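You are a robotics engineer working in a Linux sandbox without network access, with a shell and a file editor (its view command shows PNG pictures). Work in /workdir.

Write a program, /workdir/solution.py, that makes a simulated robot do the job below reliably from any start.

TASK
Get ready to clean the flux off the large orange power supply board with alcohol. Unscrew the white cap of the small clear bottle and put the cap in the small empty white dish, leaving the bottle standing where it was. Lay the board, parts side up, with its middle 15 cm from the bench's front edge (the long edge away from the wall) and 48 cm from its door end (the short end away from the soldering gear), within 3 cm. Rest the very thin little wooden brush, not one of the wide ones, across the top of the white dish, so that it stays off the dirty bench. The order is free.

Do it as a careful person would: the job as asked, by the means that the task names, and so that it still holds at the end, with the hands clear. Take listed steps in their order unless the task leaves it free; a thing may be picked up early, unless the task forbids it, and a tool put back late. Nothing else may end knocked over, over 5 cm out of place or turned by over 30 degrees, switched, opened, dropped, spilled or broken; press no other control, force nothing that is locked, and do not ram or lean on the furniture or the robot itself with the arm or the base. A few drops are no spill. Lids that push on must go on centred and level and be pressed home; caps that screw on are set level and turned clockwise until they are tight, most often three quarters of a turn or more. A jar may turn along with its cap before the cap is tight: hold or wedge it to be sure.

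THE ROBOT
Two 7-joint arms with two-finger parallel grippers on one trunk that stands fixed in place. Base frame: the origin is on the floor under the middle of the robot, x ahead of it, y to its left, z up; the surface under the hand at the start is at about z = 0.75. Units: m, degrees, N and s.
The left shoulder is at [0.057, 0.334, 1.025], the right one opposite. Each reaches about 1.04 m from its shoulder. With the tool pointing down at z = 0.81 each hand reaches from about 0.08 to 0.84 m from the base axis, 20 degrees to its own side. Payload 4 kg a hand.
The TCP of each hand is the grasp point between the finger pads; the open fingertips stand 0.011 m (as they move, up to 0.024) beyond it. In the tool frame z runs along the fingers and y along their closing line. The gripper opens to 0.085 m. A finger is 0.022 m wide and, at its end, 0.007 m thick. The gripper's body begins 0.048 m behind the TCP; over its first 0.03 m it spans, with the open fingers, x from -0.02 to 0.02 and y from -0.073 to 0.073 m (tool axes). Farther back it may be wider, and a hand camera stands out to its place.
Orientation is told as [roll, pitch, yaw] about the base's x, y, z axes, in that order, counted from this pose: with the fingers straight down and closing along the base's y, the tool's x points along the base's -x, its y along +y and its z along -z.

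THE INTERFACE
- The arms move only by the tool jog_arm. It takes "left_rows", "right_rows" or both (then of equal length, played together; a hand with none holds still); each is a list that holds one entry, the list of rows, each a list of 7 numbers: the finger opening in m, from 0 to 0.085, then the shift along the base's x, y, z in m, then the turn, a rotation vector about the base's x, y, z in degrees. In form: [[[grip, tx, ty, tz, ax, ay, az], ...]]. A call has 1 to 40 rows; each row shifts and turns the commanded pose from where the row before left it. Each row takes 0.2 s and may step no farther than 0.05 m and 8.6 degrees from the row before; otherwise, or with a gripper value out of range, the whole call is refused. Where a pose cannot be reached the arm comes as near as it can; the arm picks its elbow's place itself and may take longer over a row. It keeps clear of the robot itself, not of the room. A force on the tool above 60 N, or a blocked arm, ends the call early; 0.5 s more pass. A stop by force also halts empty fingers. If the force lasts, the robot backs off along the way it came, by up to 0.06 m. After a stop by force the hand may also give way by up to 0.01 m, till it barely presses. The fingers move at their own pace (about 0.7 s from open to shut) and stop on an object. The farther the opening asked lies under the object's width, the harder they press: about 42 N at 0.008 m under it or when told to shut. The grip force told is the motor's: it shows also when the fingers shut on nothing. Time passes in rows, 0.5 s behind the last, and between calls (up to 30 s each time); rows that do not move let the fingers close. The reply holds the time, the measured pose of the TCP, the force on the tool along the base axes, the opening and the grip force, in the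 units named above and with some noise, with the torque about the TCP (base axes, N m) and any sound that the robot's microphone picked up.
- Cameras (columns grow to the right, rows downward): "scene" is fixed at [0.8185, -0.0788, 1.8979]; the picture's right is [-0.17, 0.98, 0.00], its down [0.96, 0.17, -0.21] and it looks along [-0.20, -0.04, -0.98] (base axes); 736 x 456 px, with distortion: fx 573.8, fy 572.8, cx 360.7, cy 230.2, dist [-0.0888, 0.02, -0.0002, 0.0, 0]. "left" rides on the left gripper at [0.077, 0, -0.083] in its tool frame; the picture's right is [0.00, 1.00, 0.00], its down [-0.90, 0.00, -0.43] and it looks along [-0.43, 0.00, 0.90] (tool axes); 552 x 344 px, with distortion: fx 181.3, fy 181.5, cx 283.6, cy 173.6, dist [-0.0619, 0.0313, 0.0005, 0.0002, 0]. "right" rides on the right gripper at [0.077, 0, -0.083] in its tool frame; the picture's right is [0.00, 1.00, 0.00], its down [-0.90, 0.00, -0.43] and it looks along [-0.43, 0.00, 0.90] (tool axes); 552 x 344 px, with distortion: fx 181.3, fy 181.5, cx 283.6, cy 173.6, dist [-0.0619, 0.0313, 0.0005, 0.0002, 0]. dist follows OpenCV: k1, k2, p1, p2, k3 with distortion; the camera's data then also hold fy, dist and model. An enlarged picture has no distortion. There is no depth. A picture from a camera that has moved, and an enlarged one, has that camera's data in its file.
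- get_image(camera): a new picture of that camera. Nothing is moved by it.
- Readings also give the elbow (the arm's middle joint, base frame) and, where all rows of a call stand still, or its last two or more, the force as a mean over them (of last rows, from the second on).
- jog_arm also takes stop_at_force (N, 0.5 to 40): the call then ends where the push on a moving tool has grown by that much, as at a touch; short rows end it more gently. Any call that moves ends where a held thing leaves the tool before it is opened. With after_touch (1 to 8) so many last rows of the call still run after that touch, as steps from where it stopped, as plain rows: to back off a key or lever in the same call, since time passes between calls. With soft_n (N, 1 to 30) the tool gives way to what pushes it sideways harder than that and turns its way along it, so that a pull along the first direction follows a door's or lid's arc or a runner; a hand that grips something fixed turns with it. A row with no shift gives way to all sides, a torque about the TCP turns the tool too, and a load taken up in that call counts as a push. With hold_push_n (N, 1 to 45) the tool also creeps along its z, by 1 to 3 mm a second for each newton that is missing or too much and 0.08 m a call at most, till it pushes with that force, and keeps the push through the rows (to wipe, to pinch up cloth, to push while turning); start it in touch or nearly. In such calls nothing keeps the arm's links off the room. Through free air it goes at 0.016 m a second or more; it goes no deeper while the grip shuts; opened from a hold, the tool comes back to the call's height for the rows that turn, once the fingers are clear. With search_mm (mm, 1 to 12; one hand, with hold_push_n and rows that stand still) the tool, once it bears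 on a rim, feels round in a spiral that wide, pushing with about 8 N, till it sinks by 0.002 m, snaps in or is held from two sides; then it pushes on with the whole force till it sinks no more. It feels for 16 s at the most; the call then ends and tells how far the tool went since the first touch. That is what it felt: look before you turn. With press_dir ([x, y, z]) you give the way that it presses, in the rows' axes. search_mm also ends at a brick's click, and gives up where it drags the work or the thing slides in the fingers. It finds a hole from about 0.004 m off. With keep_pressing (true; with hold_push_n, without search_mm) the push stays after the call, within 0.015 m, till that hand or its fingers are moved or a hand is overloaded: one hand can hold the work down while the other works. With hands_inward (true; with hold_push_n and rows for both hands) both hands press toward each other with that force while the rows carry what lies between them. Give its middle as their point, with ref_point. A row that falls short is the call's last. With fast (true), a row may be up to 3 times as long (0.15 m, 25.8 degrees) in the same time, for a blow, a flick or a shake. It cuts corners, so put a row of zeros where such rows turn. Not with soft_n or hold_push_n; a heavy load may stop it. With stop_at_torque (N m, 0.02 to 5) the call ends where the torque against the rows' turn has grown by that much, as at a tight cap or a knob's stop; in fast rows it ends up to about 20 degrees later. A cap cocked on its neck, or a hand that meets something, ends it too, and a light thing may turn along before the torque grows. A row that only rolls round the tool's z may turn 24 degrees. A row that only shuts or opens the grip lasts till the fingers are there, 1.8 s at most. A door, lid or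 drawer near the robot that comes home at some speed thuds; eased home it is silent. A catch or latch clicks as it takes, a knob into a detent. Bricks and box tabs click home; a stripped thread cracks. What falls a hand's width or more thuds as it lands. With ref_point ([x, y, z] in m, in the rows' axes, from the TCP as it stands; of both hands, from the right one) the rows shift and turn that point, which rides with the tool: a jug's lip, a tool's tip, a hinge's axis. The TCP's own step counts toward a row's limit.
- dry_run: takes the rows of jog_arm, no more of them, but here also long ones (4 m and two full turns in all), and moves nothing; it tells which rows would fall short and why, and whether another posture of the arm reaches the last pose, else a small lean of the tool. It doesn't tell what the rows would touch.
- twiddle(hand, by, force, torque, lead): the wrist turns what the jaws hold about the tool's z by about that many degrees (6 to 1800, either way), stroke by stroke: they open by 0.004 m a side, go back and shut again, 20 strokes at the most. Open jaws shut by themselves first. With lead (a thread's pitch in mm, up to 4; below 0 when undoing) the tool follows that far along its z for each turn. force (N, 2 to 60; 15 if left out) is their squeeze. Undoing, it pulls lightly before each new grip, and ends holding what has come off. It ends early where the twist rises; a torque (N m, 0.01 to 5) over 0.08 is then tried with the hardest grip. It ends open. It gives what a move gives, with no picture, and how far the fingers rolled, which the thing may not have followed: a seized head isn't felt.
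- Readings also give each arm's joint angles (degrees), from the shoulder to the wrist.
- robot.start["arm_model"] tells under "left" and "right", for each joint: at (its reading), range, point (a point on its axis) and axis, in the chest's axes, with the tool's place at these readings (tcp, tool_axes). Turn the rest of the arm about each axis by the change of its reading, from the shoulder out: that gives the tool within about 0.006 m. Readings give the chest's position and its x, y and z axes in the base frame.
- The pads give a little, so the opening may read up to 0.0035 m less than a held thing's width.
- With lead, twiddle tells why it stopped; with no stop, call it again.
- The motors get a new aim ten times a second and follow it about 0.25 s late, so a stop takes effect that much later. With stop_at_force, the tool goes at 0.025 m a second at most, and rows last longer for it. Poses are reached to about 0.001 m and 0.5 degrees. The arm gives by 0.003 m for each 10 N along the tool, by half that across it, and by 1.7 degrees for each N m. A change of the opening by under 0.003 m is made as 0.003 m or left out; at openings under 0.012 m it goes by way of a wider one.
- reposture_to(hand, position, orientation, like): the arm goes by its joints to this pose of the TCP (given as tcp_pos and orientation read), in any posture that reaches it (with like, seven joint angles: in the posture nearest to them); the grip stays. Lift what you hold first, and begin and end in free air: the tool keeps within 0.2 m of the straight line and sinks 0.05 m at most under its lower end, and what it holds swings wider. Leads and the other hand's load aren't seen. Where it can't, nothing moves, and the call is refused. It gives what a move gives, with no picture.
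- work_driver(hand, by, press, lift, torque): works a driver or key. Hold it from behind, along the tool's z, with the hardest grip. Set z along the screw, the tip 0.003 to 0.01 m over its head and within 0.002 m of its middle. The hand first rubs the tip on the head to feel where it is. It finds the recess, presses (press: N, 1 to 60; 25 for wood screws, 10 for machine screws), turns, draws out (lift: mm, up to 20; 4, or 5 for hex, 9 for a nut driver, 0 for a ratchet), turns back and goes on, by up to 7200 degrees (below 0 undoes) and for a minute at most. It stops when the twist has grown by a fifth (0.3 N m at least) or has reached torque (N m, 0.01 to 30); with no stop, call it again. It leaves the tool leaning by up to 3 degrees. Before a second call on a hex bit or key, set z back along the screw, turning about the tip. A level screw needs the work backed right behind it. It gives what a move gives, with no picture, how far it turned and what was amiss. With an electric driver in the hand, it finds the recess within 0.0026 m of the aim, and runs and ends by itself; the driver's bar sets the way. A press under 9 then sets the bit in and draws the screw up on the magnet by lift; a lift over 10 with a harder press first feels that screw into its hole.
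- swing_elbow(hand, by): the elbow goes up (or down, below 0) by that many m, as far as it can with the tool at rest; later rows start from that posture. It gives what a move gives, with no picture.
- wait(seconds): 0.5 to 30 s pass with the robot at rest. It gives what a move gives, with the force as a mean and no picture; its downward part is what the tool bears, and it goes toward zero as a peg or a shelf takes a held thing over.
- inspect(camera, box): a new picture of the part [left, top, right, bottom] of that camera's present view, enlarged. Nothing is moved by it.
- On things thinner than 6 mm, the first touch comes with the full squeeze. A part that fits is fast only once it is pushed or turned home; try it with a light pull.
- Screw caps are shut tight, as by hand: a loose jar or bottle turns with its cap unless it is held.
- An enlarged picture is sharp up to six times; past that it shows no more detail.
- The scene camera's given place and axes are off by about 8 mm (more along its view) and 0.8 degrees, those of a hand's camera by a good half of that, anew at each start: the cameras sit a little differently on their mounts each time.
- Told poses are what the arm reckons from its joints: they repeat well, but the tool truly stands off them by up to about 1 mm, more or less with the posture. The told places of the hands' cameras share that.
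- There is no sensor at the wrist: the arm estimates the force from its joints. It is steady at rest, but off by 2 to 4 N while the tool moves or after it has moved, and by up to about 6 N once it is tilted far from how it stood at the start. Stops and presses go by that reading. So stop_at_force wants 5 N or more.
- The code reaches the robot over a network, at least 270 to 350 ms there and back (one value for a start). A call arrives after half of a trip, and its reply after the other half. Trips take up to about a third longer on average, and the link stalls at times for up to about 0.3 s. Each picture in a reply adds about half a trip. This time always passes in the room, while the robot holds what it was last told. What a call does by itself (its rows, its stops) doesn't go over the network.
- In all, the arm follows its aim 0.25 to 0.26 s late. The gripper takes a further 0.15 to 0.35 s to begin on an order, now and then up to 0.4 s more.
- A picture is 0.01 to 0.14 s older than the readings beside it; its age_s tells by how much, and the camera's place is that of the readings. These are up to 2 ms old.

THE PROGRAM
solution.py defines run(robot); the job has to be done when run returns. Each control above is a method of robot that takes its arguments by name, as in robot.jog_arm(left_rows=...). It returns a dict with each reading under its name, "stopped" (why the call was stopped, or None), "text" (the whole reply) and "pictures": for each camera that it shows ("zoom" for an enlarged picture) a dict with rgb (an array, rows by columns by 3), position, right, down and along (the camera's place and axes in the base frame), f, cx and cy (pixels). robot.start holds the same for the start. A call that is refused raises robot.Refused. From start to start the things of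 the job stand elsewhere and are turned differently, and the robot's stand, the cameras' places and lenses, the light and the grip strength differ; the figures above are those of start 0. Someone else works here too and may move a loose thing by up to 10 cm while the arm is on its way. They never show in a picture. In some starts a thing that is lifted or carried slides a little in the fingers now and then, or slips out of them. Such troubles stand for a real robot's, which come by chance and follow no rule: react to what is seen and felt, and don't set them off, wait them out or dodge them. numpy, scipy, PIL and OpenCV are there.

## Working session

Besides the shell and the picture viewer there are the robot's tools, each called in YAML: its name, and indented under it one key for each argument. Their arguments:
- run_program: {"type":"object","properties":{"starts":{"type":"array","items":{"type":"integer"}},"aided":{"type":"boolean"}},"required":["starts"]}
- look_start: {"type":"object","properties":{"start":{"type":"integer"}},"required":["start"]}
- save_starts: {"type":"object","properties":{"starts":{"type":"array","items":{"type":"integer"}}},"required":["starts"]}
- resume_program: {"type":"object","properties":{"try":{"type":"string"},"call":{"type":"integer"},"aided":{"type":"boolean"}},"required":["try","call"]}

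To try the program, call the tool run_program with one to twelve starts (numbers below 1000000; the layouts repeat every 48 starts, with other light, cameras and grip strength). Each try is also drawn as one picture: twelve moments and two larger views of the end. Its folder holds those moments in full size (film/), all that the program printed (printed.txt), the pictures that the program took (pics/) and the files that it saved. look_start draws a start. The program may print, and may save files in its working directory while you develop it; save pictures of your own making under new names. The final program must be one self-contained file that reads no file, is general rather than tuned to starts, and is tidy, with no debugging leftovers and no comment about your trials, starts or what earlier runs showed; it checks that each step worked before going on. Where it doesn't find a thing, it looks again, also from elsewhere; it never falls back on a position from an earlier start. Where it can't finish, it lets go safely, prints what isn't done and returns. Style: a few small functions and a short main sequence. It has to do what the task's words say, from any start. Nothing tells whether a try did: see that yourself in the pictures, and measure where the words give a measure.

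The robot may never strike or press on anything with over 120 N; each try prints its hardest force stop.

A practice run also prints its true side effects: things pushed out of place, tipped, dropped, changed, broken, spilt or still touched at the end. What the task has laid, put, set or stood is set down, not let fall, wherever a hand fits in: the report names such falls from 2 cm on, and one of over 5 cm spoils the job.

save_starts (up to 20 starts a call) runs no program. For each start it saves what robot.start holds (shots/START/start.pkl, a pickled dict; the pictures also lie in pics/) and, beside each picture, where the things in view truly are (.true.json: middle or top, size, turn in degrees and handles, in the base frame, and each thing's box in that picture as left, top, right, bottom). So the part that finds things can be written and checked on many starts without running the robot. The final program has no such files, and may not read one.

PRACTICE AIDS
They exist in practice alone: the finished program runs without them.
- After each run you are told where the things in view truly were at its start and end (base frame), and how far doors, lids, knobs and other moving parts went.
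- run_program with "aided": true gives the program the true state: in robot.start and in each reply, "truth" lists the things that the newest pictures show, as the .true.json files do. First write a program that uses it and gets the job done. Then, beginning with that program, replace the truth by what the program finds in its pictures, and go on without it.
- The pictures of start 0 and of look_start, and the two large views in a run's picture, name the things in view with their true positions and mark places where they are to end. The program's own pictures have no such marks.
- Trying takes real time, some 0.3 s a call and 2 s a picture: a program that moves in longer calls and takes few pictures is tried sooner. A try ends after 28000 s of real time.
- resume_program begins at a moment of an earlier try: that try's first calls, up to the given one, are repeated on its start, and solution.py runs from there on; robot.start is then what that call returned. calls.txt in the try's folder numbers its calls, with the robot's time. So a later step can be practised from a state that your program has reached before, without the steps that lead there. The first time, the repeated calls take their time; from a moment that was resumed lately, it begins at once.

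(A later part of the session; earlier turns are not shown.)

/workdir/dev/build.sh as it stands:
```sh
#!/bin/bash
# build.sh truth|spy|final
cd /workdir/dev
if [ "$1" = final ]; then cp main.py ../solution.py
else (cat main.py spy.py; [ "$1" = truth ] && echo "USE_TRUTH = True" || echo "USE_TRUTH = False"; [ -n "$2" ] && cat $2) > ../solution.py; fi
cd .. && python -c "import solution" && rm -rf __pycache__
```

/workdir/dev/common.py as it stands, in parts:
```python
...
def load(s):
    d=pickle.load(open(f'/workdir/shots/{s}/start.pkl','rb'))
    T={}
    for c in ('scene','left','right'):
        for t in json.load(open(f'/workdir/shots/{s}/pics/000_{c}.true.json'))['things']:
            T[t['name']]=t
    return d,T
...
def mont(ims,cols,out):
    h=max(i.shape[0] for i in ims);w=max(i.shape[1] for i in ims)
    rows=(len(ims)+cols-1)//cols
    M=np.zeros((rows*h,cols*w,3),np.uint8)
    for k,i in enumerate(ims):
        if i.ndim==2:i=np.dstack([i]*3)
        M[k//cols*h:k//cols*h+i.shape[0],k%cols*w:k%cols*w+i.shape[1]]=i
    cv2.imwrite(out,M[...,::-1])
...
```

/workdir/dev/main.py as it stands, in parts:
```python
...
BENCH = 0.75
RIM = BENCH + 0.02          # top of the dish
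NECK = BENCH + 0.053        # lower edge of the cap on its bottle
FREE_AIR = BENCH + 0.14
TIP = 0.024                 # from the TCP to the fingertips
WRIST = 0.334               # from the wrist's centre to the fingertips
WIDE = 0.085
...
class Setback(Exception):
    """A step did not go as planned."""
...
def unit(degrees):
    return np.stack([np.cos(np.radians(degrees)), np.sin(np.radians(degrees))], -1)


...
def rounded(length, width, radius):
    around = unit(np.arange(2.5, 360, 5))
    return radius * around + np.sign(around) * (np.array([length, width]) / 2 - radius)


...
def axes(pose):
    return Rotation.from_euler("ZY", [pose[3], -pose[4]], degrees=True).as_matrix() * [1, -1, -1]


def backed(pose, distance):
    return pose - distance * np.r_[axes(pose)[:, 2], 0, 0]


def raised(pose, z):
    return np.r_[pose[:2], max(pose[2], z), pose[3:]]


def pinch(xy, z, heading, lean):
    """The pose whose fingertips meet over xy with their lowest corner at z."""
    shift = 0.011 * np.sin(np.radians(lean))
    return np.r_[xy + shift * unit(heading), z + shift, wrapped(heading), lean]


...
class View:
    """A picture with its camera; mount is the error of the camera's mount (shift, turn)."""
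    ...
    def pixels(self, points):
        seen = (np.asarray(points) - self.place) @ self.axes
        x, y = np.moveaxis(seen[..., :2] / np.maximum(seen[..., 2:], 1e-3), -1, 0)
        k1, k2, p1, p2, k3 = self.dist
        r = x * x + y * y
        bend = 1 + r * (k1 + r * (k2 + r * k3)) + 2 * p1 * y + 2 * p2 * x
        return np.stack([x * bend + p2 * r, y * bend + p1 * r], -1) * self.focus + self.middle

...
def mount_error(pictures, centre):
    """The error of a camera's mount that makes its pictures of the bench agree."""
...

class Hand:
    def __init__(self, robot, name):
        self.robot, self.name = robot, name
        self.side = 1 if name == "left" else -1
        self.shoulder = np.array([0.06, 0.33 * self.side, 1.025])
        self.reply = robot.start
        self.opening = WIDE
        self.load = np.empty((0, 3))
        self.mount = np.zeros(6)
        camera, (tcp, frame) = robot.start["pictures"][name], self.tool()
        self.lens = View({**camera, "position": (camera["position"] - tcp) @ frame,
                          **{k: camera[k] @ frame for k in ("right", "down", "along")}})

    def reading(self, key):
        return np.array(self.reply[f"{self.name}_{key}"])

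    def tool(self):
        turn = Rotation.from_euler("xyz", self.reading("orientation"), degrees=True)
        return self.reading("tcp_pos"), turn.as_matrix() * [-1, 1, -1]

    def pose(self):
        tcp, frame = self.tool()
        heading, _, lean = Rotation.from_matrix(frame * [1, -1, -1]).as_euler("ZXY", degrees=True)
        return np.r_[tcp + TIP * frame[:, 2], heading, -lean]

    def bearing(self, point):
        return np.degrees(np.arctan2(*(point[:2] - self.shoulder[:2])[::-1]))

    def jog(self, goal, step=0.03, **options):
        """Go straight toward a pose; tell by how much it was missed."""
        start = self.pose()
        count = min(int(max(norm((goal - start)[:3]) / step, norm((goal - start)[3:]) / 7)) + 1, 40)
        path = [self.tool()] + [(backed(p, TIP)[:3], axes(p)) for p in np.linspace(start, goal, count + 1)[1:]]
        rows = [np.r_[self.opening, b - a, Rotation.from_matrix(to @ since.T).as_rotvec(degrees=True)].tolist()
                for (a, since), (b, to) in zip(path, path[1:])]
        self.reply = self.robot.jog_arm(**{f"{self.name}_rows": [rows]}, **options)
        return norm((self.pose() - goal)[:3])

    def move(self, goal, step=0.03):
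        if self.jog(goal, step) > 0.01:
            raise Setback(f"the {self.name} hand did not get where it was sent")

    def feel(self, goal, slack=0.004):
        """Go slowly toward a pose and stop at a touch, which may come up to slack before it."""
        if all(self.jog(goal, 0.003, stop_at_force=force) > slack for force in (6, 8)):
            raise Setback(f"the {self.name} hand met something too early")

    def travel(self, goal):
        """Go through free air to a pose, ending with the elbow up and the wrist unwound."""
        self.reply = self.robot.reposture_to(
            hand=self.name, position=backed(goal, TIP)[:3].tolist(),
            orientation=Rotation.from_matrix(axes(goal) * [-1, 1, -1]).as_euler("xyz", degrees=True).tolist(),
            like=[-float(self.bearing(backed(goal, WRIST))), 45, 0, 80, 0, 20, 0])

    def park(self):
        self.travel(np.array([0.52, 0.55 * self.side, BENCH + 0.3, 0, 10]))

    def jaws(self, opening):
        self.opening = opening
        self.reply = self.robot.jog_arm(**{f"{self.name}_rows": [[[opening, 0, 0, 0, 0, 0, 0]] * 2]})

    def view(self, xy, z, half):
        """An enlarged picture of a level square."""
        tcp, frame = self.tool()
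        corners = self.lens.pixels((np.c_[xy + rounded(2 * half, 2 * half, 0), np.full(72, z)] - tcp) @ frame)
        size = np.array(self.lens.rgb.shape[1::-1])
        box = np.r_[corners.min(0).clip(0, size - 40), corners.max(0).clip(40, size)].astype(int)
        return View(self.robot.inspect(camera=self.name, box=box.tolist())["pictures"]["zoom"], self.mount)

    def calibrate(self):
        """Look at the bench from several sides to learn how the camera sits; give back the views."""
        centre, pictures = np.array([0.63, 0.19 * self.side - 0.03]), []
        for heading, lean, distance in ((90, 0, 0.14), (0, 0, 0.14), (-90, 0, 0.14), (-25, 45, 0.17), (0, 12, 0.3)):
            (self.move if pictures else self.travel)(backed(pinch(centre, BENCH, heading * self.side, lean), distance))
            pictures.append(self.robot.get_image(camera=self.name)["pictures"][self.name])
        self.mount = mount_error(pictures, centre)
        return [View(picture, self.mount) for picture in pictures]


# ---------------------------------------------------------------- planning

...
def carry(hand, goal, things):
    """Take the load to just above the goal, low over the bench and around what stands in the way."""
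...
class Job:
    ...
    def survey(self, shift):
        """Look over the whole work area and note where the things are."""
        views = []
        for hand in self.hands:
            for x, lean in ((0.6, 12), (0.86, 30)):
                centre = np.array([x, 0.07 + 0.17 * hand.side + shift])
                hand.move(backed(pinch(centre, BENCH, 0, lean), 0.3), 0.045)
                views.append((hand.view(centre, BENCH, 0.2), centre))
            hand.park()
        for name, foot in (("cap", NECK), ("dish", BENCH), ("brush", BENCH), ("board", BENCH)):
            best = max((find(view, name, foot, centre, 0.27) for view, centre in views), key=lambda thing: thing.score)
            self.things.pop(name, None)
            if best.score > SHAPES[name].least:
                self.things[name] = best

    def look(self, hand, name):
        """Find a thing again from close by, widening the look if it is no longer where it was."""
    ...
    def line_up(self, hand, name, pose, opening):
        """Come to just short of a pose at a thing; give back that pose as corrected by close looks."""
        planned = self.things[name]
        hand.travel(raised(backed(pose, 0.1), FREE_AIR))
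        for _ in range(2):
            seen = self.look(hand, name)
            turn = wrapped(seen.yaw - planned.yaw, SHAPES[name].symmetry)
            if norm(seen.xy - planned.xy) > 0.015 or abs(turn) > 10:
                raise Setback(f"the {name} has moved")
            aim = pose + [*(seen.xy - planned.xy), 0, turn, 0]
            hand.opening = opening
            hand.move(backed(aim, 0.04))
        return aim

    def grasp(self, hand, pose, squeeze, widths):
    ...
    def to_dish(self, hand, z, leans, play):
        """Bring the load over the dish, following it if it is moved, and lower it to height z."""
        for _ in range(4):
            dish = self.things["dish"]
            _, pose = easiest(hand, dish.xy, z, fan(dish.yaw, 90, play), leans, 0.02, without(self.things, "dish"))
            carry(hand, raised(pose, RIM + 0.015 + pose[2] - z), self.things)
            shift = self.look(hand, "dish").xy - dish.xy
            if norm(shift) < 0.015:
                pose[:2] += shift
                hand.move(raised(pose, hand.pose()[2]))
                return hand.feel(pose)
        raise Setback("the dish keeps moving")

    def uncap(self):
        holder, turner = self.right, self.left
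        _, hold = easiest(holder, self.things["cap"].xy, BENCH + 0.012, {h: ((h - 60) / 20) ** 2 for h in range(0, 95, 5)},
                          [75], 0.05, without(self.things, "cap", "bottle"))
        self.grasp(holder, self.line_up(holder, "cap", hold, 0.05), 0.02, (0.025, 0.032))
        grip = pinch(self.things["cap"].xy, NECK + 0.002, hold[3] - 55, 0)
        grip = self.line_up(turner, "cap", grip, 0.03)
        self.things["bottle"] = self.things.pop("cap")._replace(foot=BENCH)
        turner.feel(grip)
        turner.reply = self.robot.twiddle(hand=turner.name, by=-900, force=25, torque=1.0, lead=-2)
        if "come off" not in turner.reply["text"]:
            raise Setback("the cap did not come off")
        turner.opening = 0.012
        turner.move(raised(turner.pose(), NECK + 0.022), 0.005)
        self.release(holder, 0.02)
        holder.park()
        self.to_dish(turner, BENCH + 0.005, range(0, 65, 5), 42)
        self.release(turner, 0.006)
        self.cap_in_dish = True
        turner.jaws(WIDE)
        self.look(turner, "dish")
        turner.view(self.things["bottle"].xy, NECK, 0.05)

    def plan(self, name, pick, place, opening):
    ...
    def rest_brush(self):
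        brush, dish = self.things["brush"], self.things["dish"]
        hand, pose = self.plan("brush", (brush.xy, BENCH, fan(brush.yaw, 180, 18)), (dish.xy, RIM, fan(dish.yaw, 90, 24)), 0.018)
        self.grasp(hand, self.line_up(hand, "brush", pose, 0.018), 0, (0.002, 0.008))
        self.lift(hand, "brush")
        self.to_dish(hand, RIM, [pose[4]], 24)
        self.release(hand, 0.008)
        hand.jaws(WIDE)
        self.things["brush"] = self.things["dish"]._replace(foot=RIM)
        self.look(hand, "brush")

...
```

```bash
cd /workdir && cut -c1-150 runs/007_start1/log.txt; echo; cut -c1-250 runs/007_start4/log.txt
```

```text
1 repo l t7 [0.5196, 0.5497, 1.0505] h-0.1 l9.8 r0.1 q -36 21 -11 76 0 73 26 F 1 0 -1 g0.0853/0  
2 repo r t13 [0.5202, -0.5494, 1.0503] h0.1 l10.2 r-0.1 q -25 20 5 77 -7 73 31 F 0 1 -2 g0.0853/0  
3 repo l t20 [0.6299, 0.1604, 0.89] h90.1 l0.0 r0.2 q 39 51 52 64 -38 80 -82 F -2 0 0 g0.0853/0  
5 jog_ l t24 [0.6295, 0.1604, 0.8898] h-0.3 l-0.2 r-0.2 q 30 46 31 64 -23 74 -1 F -1 0 -1 g0.0853/0 n13 
7 jog_ l t28 [0.6303, 0.1595, 0.8906] h-90.0 l0.1 r0.0 q 22 44 11 63 -8 72 79 F 0 0 0 g0.0853/0 n13 
9 jog_ l t32 [0.5283, 0.2083, 0.8781] h-24.9 l45.2 r-0.1 q -44 49 -74 138 -48 -41 77 F 2 1 1 g0.0853/0 n12 
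11 jog_ l t37 [0.5705, 0.1606, 1.0449] h0.1 l11.9 r0.1 q -13 36 -66 73 -138 -82 131 F -1 1 0 g0.0853/0 n6 
13 repo l t52 [0.5201, 0.5502, 1.0502] h0.1 l10.2 r-0.1 q -35 20 -9 76 -1 73 26 F 1 -0 -0 g0.0853/0  
14 repo r t58 [0.6305, -0.2196, 0.8895] h-90.2 l-0.0 r-0.1 q 35 50 53 68 -39 78 -75 F 0 -0 -1 g0.0853/0  
16 jog_ r t62 [0.6299, -0.2201, 0.8901] h0.4 l-0.2 r0.0 q 26 45 32 68 -23 72 5 F 1 0 -0 g0.0853/0 n13 
18 jog_ r t66 [0.6302, -0.2204, 0.89] h90.1 l-0.0 r0.0 q 16 42 12 68 -8 69 85 F 1 1 -1 g0.0853/0 n13 
20 jog_ r t71 [0.5278, -0.2668, 0.8786] h24.8 l45.3 r0.3 q -9 22 -1 140 -132 31 161 F 1 2 -1 g0.0853/0 n12 
22 jog_ r t74 [0.5697, -0.2207, 1.0454] h0.3 l11.9 r0.4 q -23 33 -65 77 -142 -78 139 F 1 0 -1 g0.0853/0 n6 
24 repo r t87 [0.5197, -0.5497, 1.0499] h0.2 l10.0 r0.1 q -24 20 6 77 -7 74 32 F 1 1 -1 g0.0853/0  
25 jog_ l t90 [0.5392, 0.241, 1.0459] h-0.3 l11.7 r0.2 q -2 16 -19 84 9 68 -18 F -0 -0 0 g0.0853/0 n7 
27 jog_ l t93 [0.7153, 0.2387, 1.0149] h0.0 l30.3 r-0.3 q 1 28 -14 79 18 44 -22 F 1 1 -1 g0.0853/0 n4 
29 repo l t97 [0.5198, 0.5507, 1.05] h0.2 l10.0 r-0.3 q -37 21 -13 76 0 73 25 F -0 0 1 g0.0853/0  
30 jog_ r t100 [0.5401, -0.0998, 1.0456] h-0.1 l11.9 r-0.2 q 25 22 -5 75 8 72 -32 F 0 -1 -1 g0.0853/0 n11 
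32 jog_ r t102 [0.7159, -0.1005, 1.0149] h-0.1 l29.7 r-0.1 q 24 34 0 68 16 51 -32 F 1 1 -1 g0.0853/0 n4 
34 repo r t107 [0.5198, -0.5499, 1.0502] h-0.1 l10.0 r-0.3 q -26 20 3 77 -6 73 30 F 1 -0 -1 g0.0853/0  
35 repo r t112 [0.6572, -0.0246, 0.8898] h60.1 l75.0 r0.2 q -32 75 -61 106 56 -17 22 F -0 3 -2 g0.0853/0  
37 jog_ r t115 [0.6853, 0.026, 0.7829] h60.1 l75.0 r-0.5 q -23 88 -55 95 59 -22 26 F -2 5 -2 g0.0504/0 n5 
39 jog_ r t116 [0.6865, 0.0261, 0.7833] h60.1 l75.1 r0.1 q -23 88 -55 94 60 -22 26 F -2 4 -2 g0.0504/0 n1 
40 jog_ r t120 [0.7045, 0.0589, 0.7729] h59.6 l74.6 r0.1 q -17 89 -55 89 57 -22 26 F -1 4 -2 g0.0504/0 n14 sf
    >> stopped in row 14 (right hand): the force on the tool changed by as much as was asked; the commanded pose now lies on the row's line, as far al
41 jog_ r t122 [0.7049, 0.0585, 0.7724] h59.6 l74.3 r0.2 q -17 89 -55 89 57 -21 26 F -2 3 0 g0.0289/43 n2 
42 repo l t126 [0.7001, 0.05, 0.9052] h4.9 l0.2 r-0.1 q 24 66 4 14 -3 98 -27 F -1 0 -1 g0.0853/0  
44 jog_ l t129 [0.6989, 0.0503, 0.8446] h4.9 l-0.3 r-0.1 q 24 66 3 27 -3 87 -27 F -1 -0 0 g0.0296/0 n3 
46 jog_ l t131 [0.6996, 0.0497, 0.8457] h5.3 l0.1 r0.2 q 24 66 4 27 -3 87 -28 F -0 -0 0 g0.0296/0 n1 
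47 jog_ l t134 [0.6987, 0.0502, 0.8045] h4.8 l0.1 r0.2 q 24 66 3 32 -3 80 -27 F 0 -1 1 g0.0296/0 n14 sf
48 twid l t160 [0.6978, 0.0506, 0.813] h144.8 l-0.0 r0.1 q 29 66 23 32 -21 82 -161 F -1 -1 -0 g0.0179/43  
    >> fingers rolled: -320.0
    >> strokes: 3
    >> stopped: it has come off its thread and is still held
49 jog_ l t161 [0.6985, 0.051, 0.825] h144.8 l-0.0 r0.1 q 28 66 23 31 -21 84 -161 F -1 -1 -1 g0.0179/43 n3 
50 jog_ r t163 [0.7036, 0.0584, 0.7732] h60.0 l74.7 r-0.1 q -18 89 -55 89 59 -21 25 F -1 3 -3 g0.0497/0 n2 
51 jog_ r t165 [0.6821, 0.021, 0.7853] h59.9 l74.6 r-0.1 q -23 87 -54 96 59 -22 26 F -1 4 -2 g0.0497/0 n5 
52 jog_ r t166 [0.6818, 0.0204, 0.8901] h60.0 l74.5 r-0.1 q -25 74 -59 100 52 -18 22 F -2 4 -2 g0.0497/0 n4 
53 repo r t172 [0.5201, -0.5503, 1.0498] h0.2 l9.8 r-0.2 q -25 20 5 77 -6 74 31 F 0 1 -2 g0.0497/0  
54 jog_ l t178 [0.7089, 0.2291, 0.7881] h57.0 l7.5 r-0.1 q 16 57 11 57 -2 62 -66 F -1 -0 1 g0.0179/42 n13 
55 jog_ l t181 [0.8018, 0.0887, 0.7868] h-30.7 l14.9 r-0.2 q 13 68 -12 34 8 62 11 F 0 1 0 g0.0179/42 n13 
57 jog_ l t183 [0.8012, 0.0859, 0.7868] h-31.1 l15.3 r0.1 q 13 68 -12 35 8 61 11 F 1 -0 1 g0.0179/43 n1 
58 jog_ l t186 [0.8011, 0.088, 0.758] h-31.0 l14.7 r0.2 q 13 70 -11 35 8 59 11 F -0 1 2 g0.0179/43 n10 sf
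59 jog_ l t187 [0.8009, 0.088, 0.7578] h-31.0 l14.6 r0.2 q 13 70 -11 35 8 59 11 F -0 1 2 g0.0237/0 n2 
60 jog_ l t189 [0.7917, 0.0948, 0.801] h-31.2 l14.8 r-0.2 q 12 65 -12 39 8 61 11 F 0 0 -0 g0.0237/0 n5 
61 jog_ l t191 [0.7911, 0.0946, 0.8899] h-31.0 l14.6 r0.2 q 13 62 -12 29 7 74 12 F -0 -0 -0 g0.0237/0 n3 
62 jog_ l t193 [0.7913, 0.094, 0.8905] h-31.0 l14.6 r0.2 q 13 62 -12 28 7 74 12 F 1 -0 0 g0.0853/0 n2 
65 repo l t197 [0.5198, 0.5509, 1.0505] h0.0 l9.8 r0.0 q -36 21 -11 76 0 74 26 F 1 -0 -1 g0.0853/0  
66 repo r t198 [0.5201, -0.5503, 1.0497] h0.2 l9.8 r-0.2 q -25 20 5 77 -6 74 31 F 0 0 -2 g0.0497/0  
67 jog_ l t200 [0.5402, 0.2385, 1.0452] h0.2 l11.8 r0.3 q 0 16 -18 84 9 68 -18 F -1 1 -1 g0.0853/0 n7 
69 jog_ l t202 [0.715, 0.2408, 1.0155] h-0.1 l29.9 r-0.2 q 0 28 -15 78 19 44 -22 F 0 0 1 g0.0853/0 n4 
71 repo l t206 [0.52, 0.5504, 1.0506] h0.2 l10.0 r0.2 q -37 21 -13 76 0 73 25 F 0 1 -0 g0.0853/0  
72 jog_ r t210 [0.5396, -0.0999, 1.0455] h-0.3 l11.9 r0.3 q 24 22 -7 75 9 72 -33 F 1 -1 -1 g0.0853/0 n11 
74 jog_ r t212 [0.7149, -0.0992, 1.0154] h-0.1 l30.1 r-0.3 q 24 33 -1 69 17 50 -33 F 0 2 -1 g0.0853/0 n4 
76 repo r t216 [0.5197, -0.5497, 1.0496] h-0.1 l10.2 r-0.1 q -25 20 5 77 -7 73 31 F 1 1 -1 g0.0853/0  
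77 repo l t221 [0.6078, 0.0513, 0.8895] h-53.1 l15.0 r0.0 q 11 39 -19 78 7 49 23 F 1 1 0 g0.0853/0  
79 jog_ l t224 [0.6174, 0.0393, 0.7921] h-53.0 l14.9 r-0.1 q 13 48 -17 81 9 38 22 F 1 1 1 g0.0185/0 n4 
81 jog_ l t225 [0.6176, 0.0384, 0.7913] h-53.0 l14.9 r-0.1 q 14 48 -17 81 9 38 22 F 0 1 0 g0.0185/0 n1 
82 jog_ l t229 [0.6233, 0.0315, 0.7534] h-53.0 l15.2 r0.3 q 15 52 -16 81 9 34 21 F -0 -0 1 g0.0185/0 n14 sf
83 jog_ l t230 [0.6233, 0.0315, 0.7537] h-53.0 l15.2 r0.3 q 15 52 -16 81 9 34 21 F -0 -0 1 g0.0052/40 n2 
84 jog_ l t233 [0.6231, 0.0313, 0.7883] h-53.0 l14.9 r-0.1 q 14 49 -17 79 9 39 22 F 0 0 0 g0.0052/40 n2 
85 jog_ l t236 [0.6328, 0.1398, 0.7878] h-41.9 l15.4 r-0.3 q 5 45 -15 88 6 33 21 F 1 0 -0 g0.0052/40 n6 
86 jog_ l t238 [0.8016, 0.0878, 0.7869] h-31.2 l15.1 r0.1 q 14 68 -8 35 5 62 13 F 0 1 0 g0.0052/40 n9 
88 jog_ l t240 [0.8018, 0.087, 0.7878] h-30.7 l15.2 r0.1 q 14 68 -8 35 5 61 12 F 0 1 1 g0.0052/41 n1 
89 jog_ l t242 [0.8017, 0.0874, 0.774] h-31.2 l15.0 r-0.2 q 14 69 -9 35 5 61 13 F -0 0 2 g0.0052/41 n6 sf
90 jog_ l t244 [0.8007, 0.0879, 0.7719] h-31.1 l14.7 r0.3 q 14 69 -8 35 5 60 12 F 0 1 0 g0.0127/0 n2 
91 jog_ l t245 [0.7906, 0.0938, 0.8159] h-31.1 l14.6 r-0.4 q 13 65 -9 37 4 63 13 F 0 1 -0 g0.0127/0 n5 
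92 jog_ l t247 [0.7906, 0.094, 0.8897] h-31.1 l14.5 r0.3 q 14 62 -8 29 4 74 12 F 0 1 -1 g0.0127/0 n3 
93 jog_ l t249 [0.7908, 0.0939, 0.8905] h-31.1 l14.6 r0.3 q 14 62 -8 29 4 74 12 F 0 1 -0 g0.0853/0 n2 
95 repo l t253 [0.5197, 0.5503, 1.0498] h-0.0 l10.0 r-0.1 q -36 21 -11 76 0 73 26 F -1 -0 0 g0.0853/0  
96 repo r t254 [0.52, -0.5498, 1.0505] h-0.0 l10.2 r-0.1 q -25 20 5 77 -7 73 31 F 0 0 -1 g0.0853/0  
97 jog_ l t256 [0.5407, 0.2397, 1.0463] h0.1 l12.1 r0.4 q 0 16 -18 84 9 68 -18 F 1 1 1 g0.0853/0 n7 
99 jog_ l t259 [0.7154, 0.2401, 1.0151] h-0.1 l29.9 r-0.2 q 0 28 -15 78 18 44 -22 F 0 0 -1 g0.0853/0 n4 
101 repo l t263 [0.5195, 0.5504, 1.0507] h0.0 l10.1 r0.2 q -37 20 -12 76 0 73 25 F 0 1 -0 g0.0853/0  
102 jog_ r t266 [0.5396, -0.1014, 1.0458] h-0.1 l11.9 r0.2 q 24 22 -6 75 8 72 -32 F 0 1 -2 g0.0853/0 n11 
104 jog_ r t269 [0.7161, -0.0999, 1.016] h-0.1 l29.5 r-0.1 q 24 34 -1 68 16 52 -32 F 1 1 -1 g0.0853/0 n4 
106 repo r t274 [0.5205, -0.5498, 1.0502] h-0.1 l9.9 r-0.1 q -25 20 5 77 -7 74 31 F -0 1 -2 g0.0853/0  
107 repo l t279 [0.8776, 0.0128, 0.8901] h-0.1 l55.2 r0.2 q 46 62 37 63 0 13 -40 F 0 3 -1 g0.0853/0  
109 jog_ l t281 [0.9262, 0.0134, 0.7933] h0.1 l54.8 r-0.1 q 40 76 37 48 -2 13 -43 F 0 2 0 g0.0403/0 n4 
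111 jog_ l t283 [0.9268, 0.0135, 0.7932] h0.0 l54.8 r-0.1 q 40 76 37 48 -2 13 -43 F 0 2 1 g0.0403/0 n1 
112 jog_ l t286 [0.9593, 0.0132, 0.7683] h0.1 l55.2 r-0.1 q 36 83 38 34 -3 19 -44 F 0 2 0 g0.0403/0 n14 sf
113 jog_ l t288 [0.959, 0.0134, 0.7694] h0.1 l55.2 r-0.1 q 36 82 38 35 -3 19 -44 F -0 3 1 g0.0307/42 n2 
114 jog_ l t291 [0.9589, 0.0139, 0.7986] h0.1 l55.2 r-0.1 q 36 79 36 36 -2 20 -42 F -0 2 -2 g0.0307/41 n2 
115 jog_ l t292 [0.9074, -0.0125, 0.7997] h-0.1 l55.2 r0.3 q 44 75 40 50 -2 14 -46 F -0 2 -1 g0.0307/41 n3 
116 jog_ l t296 [0.6947, -0.1179, 0.7998] h0.0 l55.2 r-0.1 q 77 72 55 79 -9 11 -59 F -0 2 -1 g0.0307/42 n12 
117 jog_ l t299 [0.6956, -0.1194, 0.7692] h-0.1 l55.2 r-0.1 q 77 76 55 78 -10 9 -61 F -0 3 4 g0.0307/42 n11 sf
118 jog_ l t300 [0.6944, -0.1195, 0.7673] h0.4 l55.2 r-0.1 q 77 76 55 77 -10 10 -62 F 1 3 1 g0.0408/0 n2 
119 jog_ l t302 [0.658, -0.1199, 0.7935] h0.4 l55.3 r-0.1 q 82 73 56 83 -10 10 -61 F 1 3 -2 g0.0408/0 n5 
120 jog_ l t304 [0.6574, -0.1197, 0.8892] h0.3 l55.1 r-0.1 q 83 62 58 83 -7 17 -56 F 0 3 -1 g0.0408/0 n4 
121 repo l t311 [0.52, 0.5501, 1.049] h-0.2 l10.0 r0.1 q -36 21 -11 76 0 73 26 F 0 0 -0 g0.0408/0  
122 repo r t312 [0.5204, -0.5498, 1.0503] h-0.1 l9.9 r-0.1 q -25 20 5 77 -7 74 31 F -0 1 -1 g0.0853/0  
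123 jog_ l t315 [0.5398, 0.2401, 1.0463] h0.4 l12.0 r0.0 q 0 16 -17 84 8 68 -18 F -1 1 1 g0.0853/0 n7 
125 jog_ l t317 [0.7162, 0.2398, 1.0165] h-0.1 l29.8 r-0.3 q 0 29 -15 78 18 45 -22 F 0 1 1 g0.0853/0 n4 
127 repo l t322 [0.5198, 0.5497, 1.0501] h0.0 l9.9 r0.1 q -37 21 -13 76 0 73 25 F 0 0 1 g0.0853/0  
128 jog_ r t325 [0.5396, -0.0993, 1.0463] h0.2 l12.1 r0.0 q 25 22 -6 75 9 72 -32 F 2 -0 0 g0.0853/0 n11 
130 jog_ r t327 [0.7154, -0.1012, 1.0147] h-0.1 l29.6 r0.1 q 23 33 -1 68 16 51 -32 F 0 1 -1 g0.0853/0 n4 
132 repo r t332 [0.52, -0.5503, 1.0499] h-0.2 l10.3 r-0.2 q -26 20 4 77 -6 73 31 F 1 2 -2 g0.0853/0  

1 repo l t7 [0.52, 0.5499, 1.0497] h-0.1 l9.7 r0.1 q -36 21 -11 76 0 73 26 F -0 -1 2 g0.0851/0  
2 repo r t14 [0.5201, -0.5502, 1.0497] h0.0 l10.0 r0.2 q -25 20 5 77 -7 74 31 F 1 -1 -0 g0.0851/0  
3 repo l t20 [0.6302, 0.1605, 0.8897] h89.7 l-0.0 r0.2 q 39 51 52 64 -38 80 -82 F 0 2 2 g0.0851/0  
5 jog_ l t24 [0.6299, 0.1603, 0.8906] h0.3 l-0.0 r-0.1 q 31 46 31 64 -23 74 -1 F -0 2 -1 g0.0851/0 n13 
7 jog_ l t28 [0.6303, 0.1601, 0.8905] h-90.1 l-0.1 r-0.2 q 22 45 11 63 -8 72 79 F 2 -0 1 g0.0851/0 n13 
9 jog_ l t33 [0.5282, 0.2073, 0.8776] h-24.9 l45.2 r0.1 q -43 48 -73 138 -47 -41 76 F 0 0 2 g0.0851/0 n12 
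11 jog_ l t37 [0.5693, 0.1596, 1.0452] h-0.2 l11.9 r-0.4 q -15 38 -71 73 -135 -83 129 F -2 1 1 g0.0851/0 n6 
13 reposture_to left REFUSED it found no way there; nothing moved {'hand': 'left', 'position': [0.5158324437359937, 0.55, 1.0736353860722931], 'orientation': [0.0, 10.000000000000002, 180.0], 'like': [-28.69019599101589, 45, 0, 80, 0, 20, 0]}
PRINT ^^^^^^^^^^^^^^^^^^^^^^^^^^^^^^^^^^^^^^^^^^^^^^^^^^^^^^^^^^^^^^^^^^^^^^^^^^^^^^^^^^^^^^^^
        like=[-float(self.bearing(backed(goal, WRIST))), 45, 0, 80, 0, 20, 0])
        ^^^^^^^^^^^^^^^^^^^^^^^^^^^^^^^^^^^^^^^^^^^^^^^^^^^^^^^^^^^^^^^^^^^^^^
  File "solution.py", line 510, in call
    try: rep = getattr(s._r, k)(**a)
               ~~~~~~~~~~~~~~~~^^^^^
           ~~~~~~~~~~~~^^
Refused: it found no way there; nothing moved
```

View /workdir/runs/007_start1/film.png

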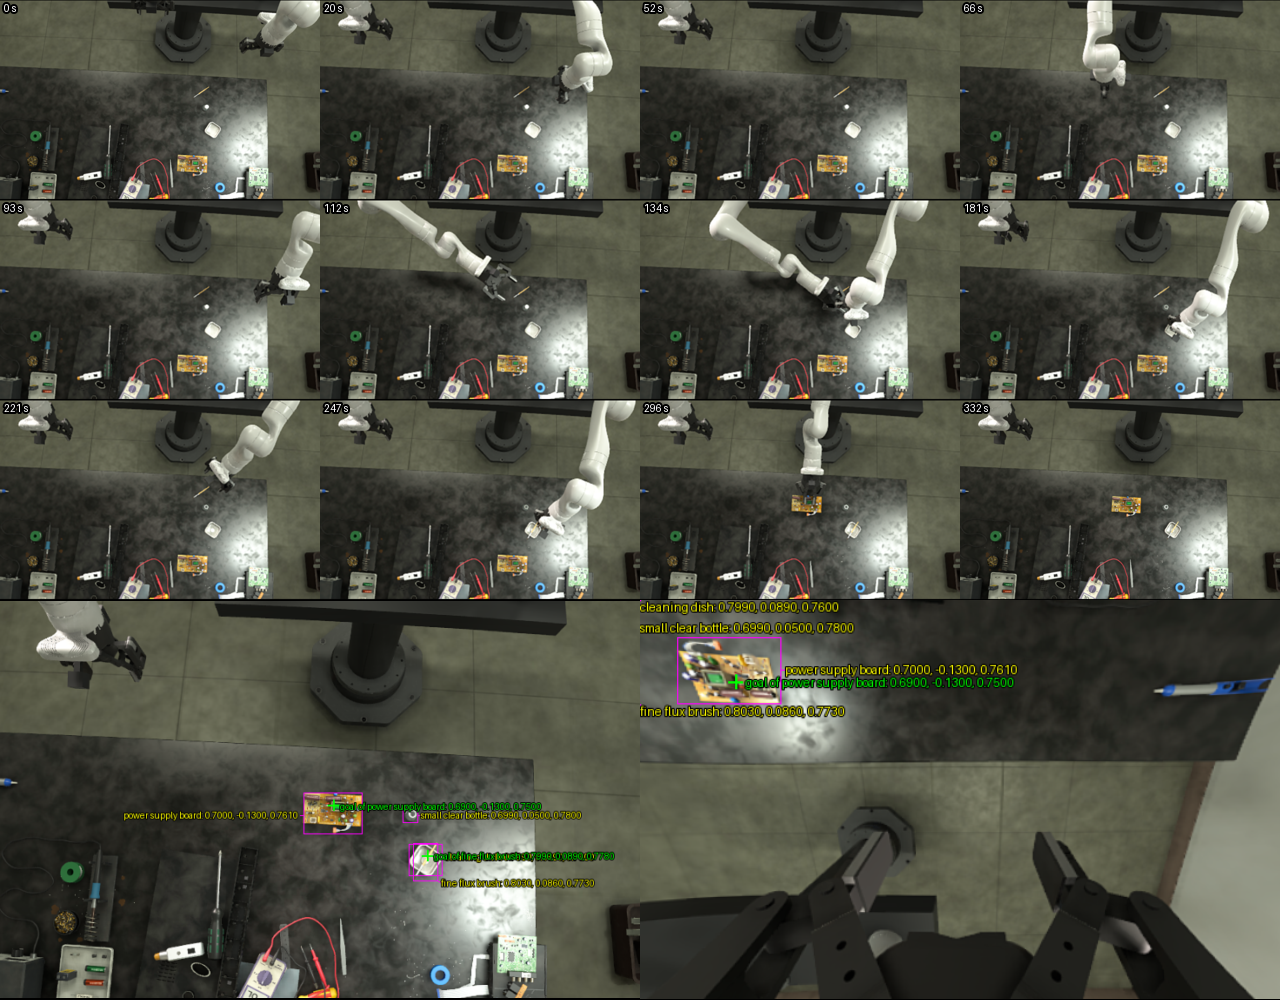

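```bash
cd /workdir/dev && cat >> common.py <<'EOF'
def log2(d):
    L=pickle.load(open(f'/workdir/runs/{d}/log.pkl','rb'))
    for e in L['pics']: e['pic']['rgb']=cv2.imdecode(e['pic']['rgb'],1)
    L['byn']={e['n']:e for e in L['pics']}
    return L
def label(im,t):
    im=np.ascontiguousarray(im);cv2.putText(im,str(t),(4,18),0,.6,(255,0,0),2);return im
EOF
cat > show.py <<'EOF'
import sys
from common import *
ims=[]
for a in sys.argv[1:]:
    d,ns=a.split(':');L=log2(d)
    for n in (map(int,ns.split(',')) if ns else L['byn']): ims.append(label(L['byn'][n]['pic']['rgb'],d[9:]+':'+str(n)))
if len(ims)>9: ims=[cv2.resize(i,None,fx=.7,fy=.7,interpolation=cv2.INTER_AREA) for i in ims]
mont(ims,4 if len(ims)>9 else 3 if len(ims)>4 else 2,'/workdir/dev/m0.png')
EOF
python show.py 007_start1:26,28,31,33,36,38,43,45,56,63,64,80,87,94,110,126
```

```text
(no output)
```

View /workdir/dev/m0.png

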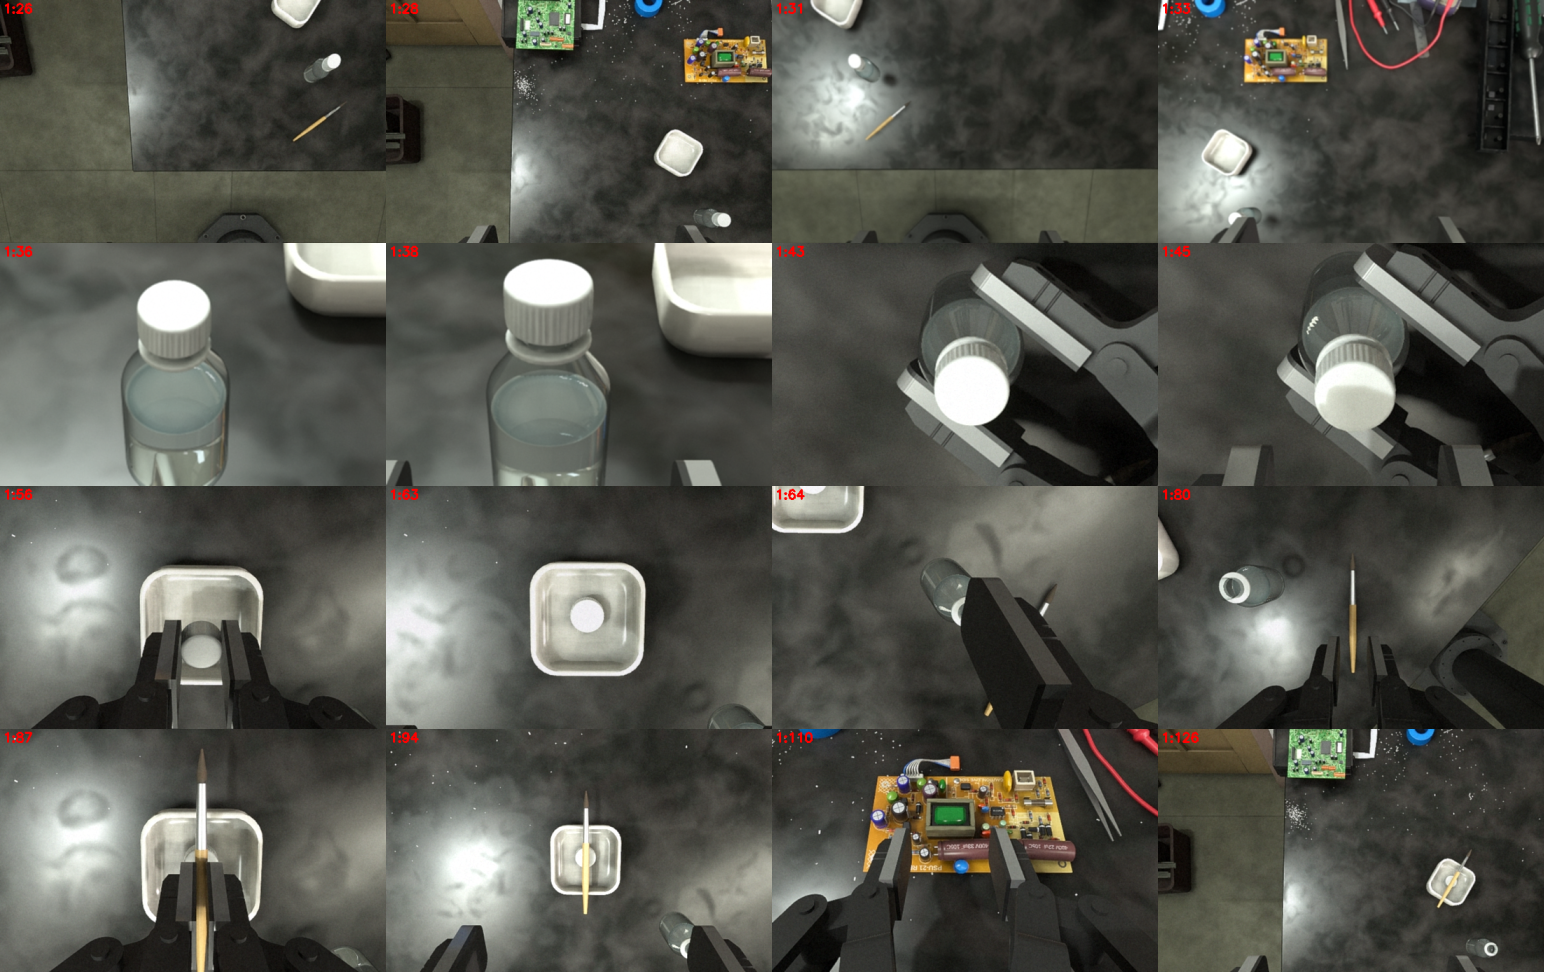

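```bash
cd /workdir/dev && cat > ed.py <<'EOF'
def sub(a,b,f='/workdir/dev/main.py'):
    s=open(f).read()
    assert s.count(a)==1,(s.count(a),a)
    open(f,'w').write(s.replace(a,b))
def between(a,z,b,f='/workdir/dev/main.py'):
    s=open(f).read()
    i=s.index(a);j=s.index(z,i) if z else len(s)
    open(f,'w').write(s[:i]+b+s[j:])
EOF
python - <<'EOF'
from ed import *
between('class Hand:','# ---------------------------------------------------------------- planning','''class Hand:
    def __init__(self, robot, name):
        self.robot, self.name = robot, name
        self.side = 1 if name == "left" else -1
        self.shoulder = np.array([0.06, 0.33 * self.side, 1.025])
        self.reply = robot.start
        self.pose = self.measured()
        self.opening = WIDE
        self.load = np.empty((0, 3))
        self.mount = np.zeros(6)
        camera, (tcp, frame) = robot.start["pictures"][name], self.tool()
        self.lens = View({**camera, "position": (camera["position"] - tcp) @ frame,
                          **{k: camera[k] @ frame for k in ("right", "down", "along")}})

    def reading(self, key):
        return np.array(self.reply[f"{self.name}_{key}"])

    def tool(self):
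        turn = Rotation.from_euler("xyz", self.reading("orientation"), degrees=True)
        return self.reading("tcp_pos"), turn.as_matrix() * [-1, 1, -1]

    def measured(self):
        tcp, frame = self.tool()
        heading, _, lean = Rotation.from_matrix(frame * [1, -1, -1]).as_euler("ZXY", degrees=True)
        return np.r_[tcp + TIP * frame[:, 2], heading, -lean]

    def bearing(self, point):
        return float(np.degrees(np.arctan2(*(point[:2] - self.shoulder[:2])[::-1])))

    def jog(self, goal, step=0.03, **options):
        """Go straight toward a pose; tell by how much it was missed."""
        way = goal - self.pose
        count = min(int(max(norm(way[:3]) / step, norm(way[3:]) / 7)) + 1, 40)
        path = [(backed(pose, TIP)[:3], axes(pose)) for pose in np.linspace(self.pose, goal, count + 1)]
        rows = [np.r_[self.opening, b - a, Rotation.from_matrix(to @ since.T).as_rotvec(degrees=True)].tolist()
                for (a, since), (b, to) in zip(path, path[1:])]
        self.reply = self.robot.jog_arm(**{f"{self.name}_rows": [rows]}, **options)
        missed = norm((self.measured() - goal)[:3])
        self.pose = self.measured() if self.reply["stopped"] or missed > 0.004 else goal
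        return missed

    def move(self, goal, step=0.03):
        if self.jog(goal, step) > 0.01:
            raise Setback(f"the {self.name} hand did not get where it was sent")

    def feel(self, goal, slack=0.004):
        """Go slowly toward a pose and stop at a touch, which may come up to slack before it."""
        if all(self.jog(goal, 0.003, stop_at_force=force) > slack for force in (6, 8)):
            raise Setback(f"the {self.name} hand met something too early")

    def travel(self, goal):
        """Go through free air to a pose, ending with the elbow up and the wrist unwound."""
        try:
            self.reply = self.robot.reposture_to(
                hand=self.name, position=backed(goal, TIP)[:3].tolist(),
                orientation=Rotation.from_matrix(axes(goal) * [-1, 1, -1]).as_euler("xyz", degrees=True).tolist(),
                like=[-self.bearing(backed(goal, WRIST)), 45, 0, 80, 0, 20, 0])
            self.pose = self.measured() if self.reply["stopped"] else goal
        except self.robot.Refused:
            self.move(goal)

    def park(self):
        self.travel(np.array([0.65, 0.62 * self.side, BENCH + 0.3, 25 * self.side, 50]))

    def jaws(self, opening):
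        self.opening = opening
        self.reply = self.robot.jog_arm(**{f"{self.name}_rows": [[[opening, 0, 0, 0, 0, 0, 0]] * 2]})

    def view(self, xy, z, half):
        """An enlarged picture of a level square."""
        tcp, frame = self.tool()
        corners = self.lens.pixels((np.c_[xy + rounded(2 * half, 2 * half, 0), np.full(72, z)] - tcp) @ frame)
        size = np.array(self.lens.rgb.shape[1::-1])
        box = np.r_[corners.min(0).clip(0, size - 40), corners.max(0).clip(40, size)].astype(int)
        return View(self.robot.inspect(camera=self.name, box=box.tolist())["pictures"]["zoom"], self.mount)

    def calibrate(self):
        """Look at the bench from several sides to learn how the camera sits; give back the views."""
        y, pictures = 0.19 * self.side - 0.03, []
        for x, up, heading, lean in ((0.63, 0, 90, 0), (0.63, 0, 0, 0), (0.63, 0, -90, 0), (0.7, 0, -20, 30), (0.54, 0.15, 0, 12)):
            self.travel(np.array([x, y, FREE_AIR + up, heading * self.side, lean]))
            pictures.append(self.robot.get_image(camera=self.name)["pictures"][self.name])
        self.mount = mount_error(pictures, np.array([0.68, y]))
        return [View(picture, self.mount) for picture in pictures]


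''')
s=open('main.py').read().replace('.pose()','.pose');open('main.py','w').write(s)
sub("hand.move(backed(pinch(centre, BENCH, 0, lean), 0.3), 0.045)","hand.travel(backed(pinch(centre, BENCH, 0, lean), 0.3))")
sub("""        hand.move(raised(hand.pose, FREE_AIR))
        hand.opening = WIDE
""","""        hand.move(raised(hand.pose, FREE_AIR))
        hand.jaws(WIDE)
""")
sub("        turner.jaws(WIDE)\n","");sub("""        hand.jaws(WIDE)
        self.things["brush"]""","""        self.things["brush"]""")
sub("""        turner.view(self.things["bottle"].xy, NECK, 0.05)\n""","")
sub("[75], 0.05","[71], 0.05")
sub("""carry(hand, raised(pose, RIM + 0.015 + pose[2] - z), self.things)""","""carry(hand, pinch(dish.xy - 0.025 * unit(pose[3]), RIM + 0.015, *pose[3:]), self.things)""")
sub("""        for _ in range(2):
            seen = self.look(hand, name)
""","""        for last in (False, True):
            seen = self.look(hand, name)
""")
sub("""            hand.opening = opening
            hand.move(backed(aim, 0.04))
        return aim
""","""            if last:
                return aim
            hand.opening = opening
            hand.move(backed(aim, 0.04))
""")
EOF
./build.sh truth
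```

```text
(no output)
```

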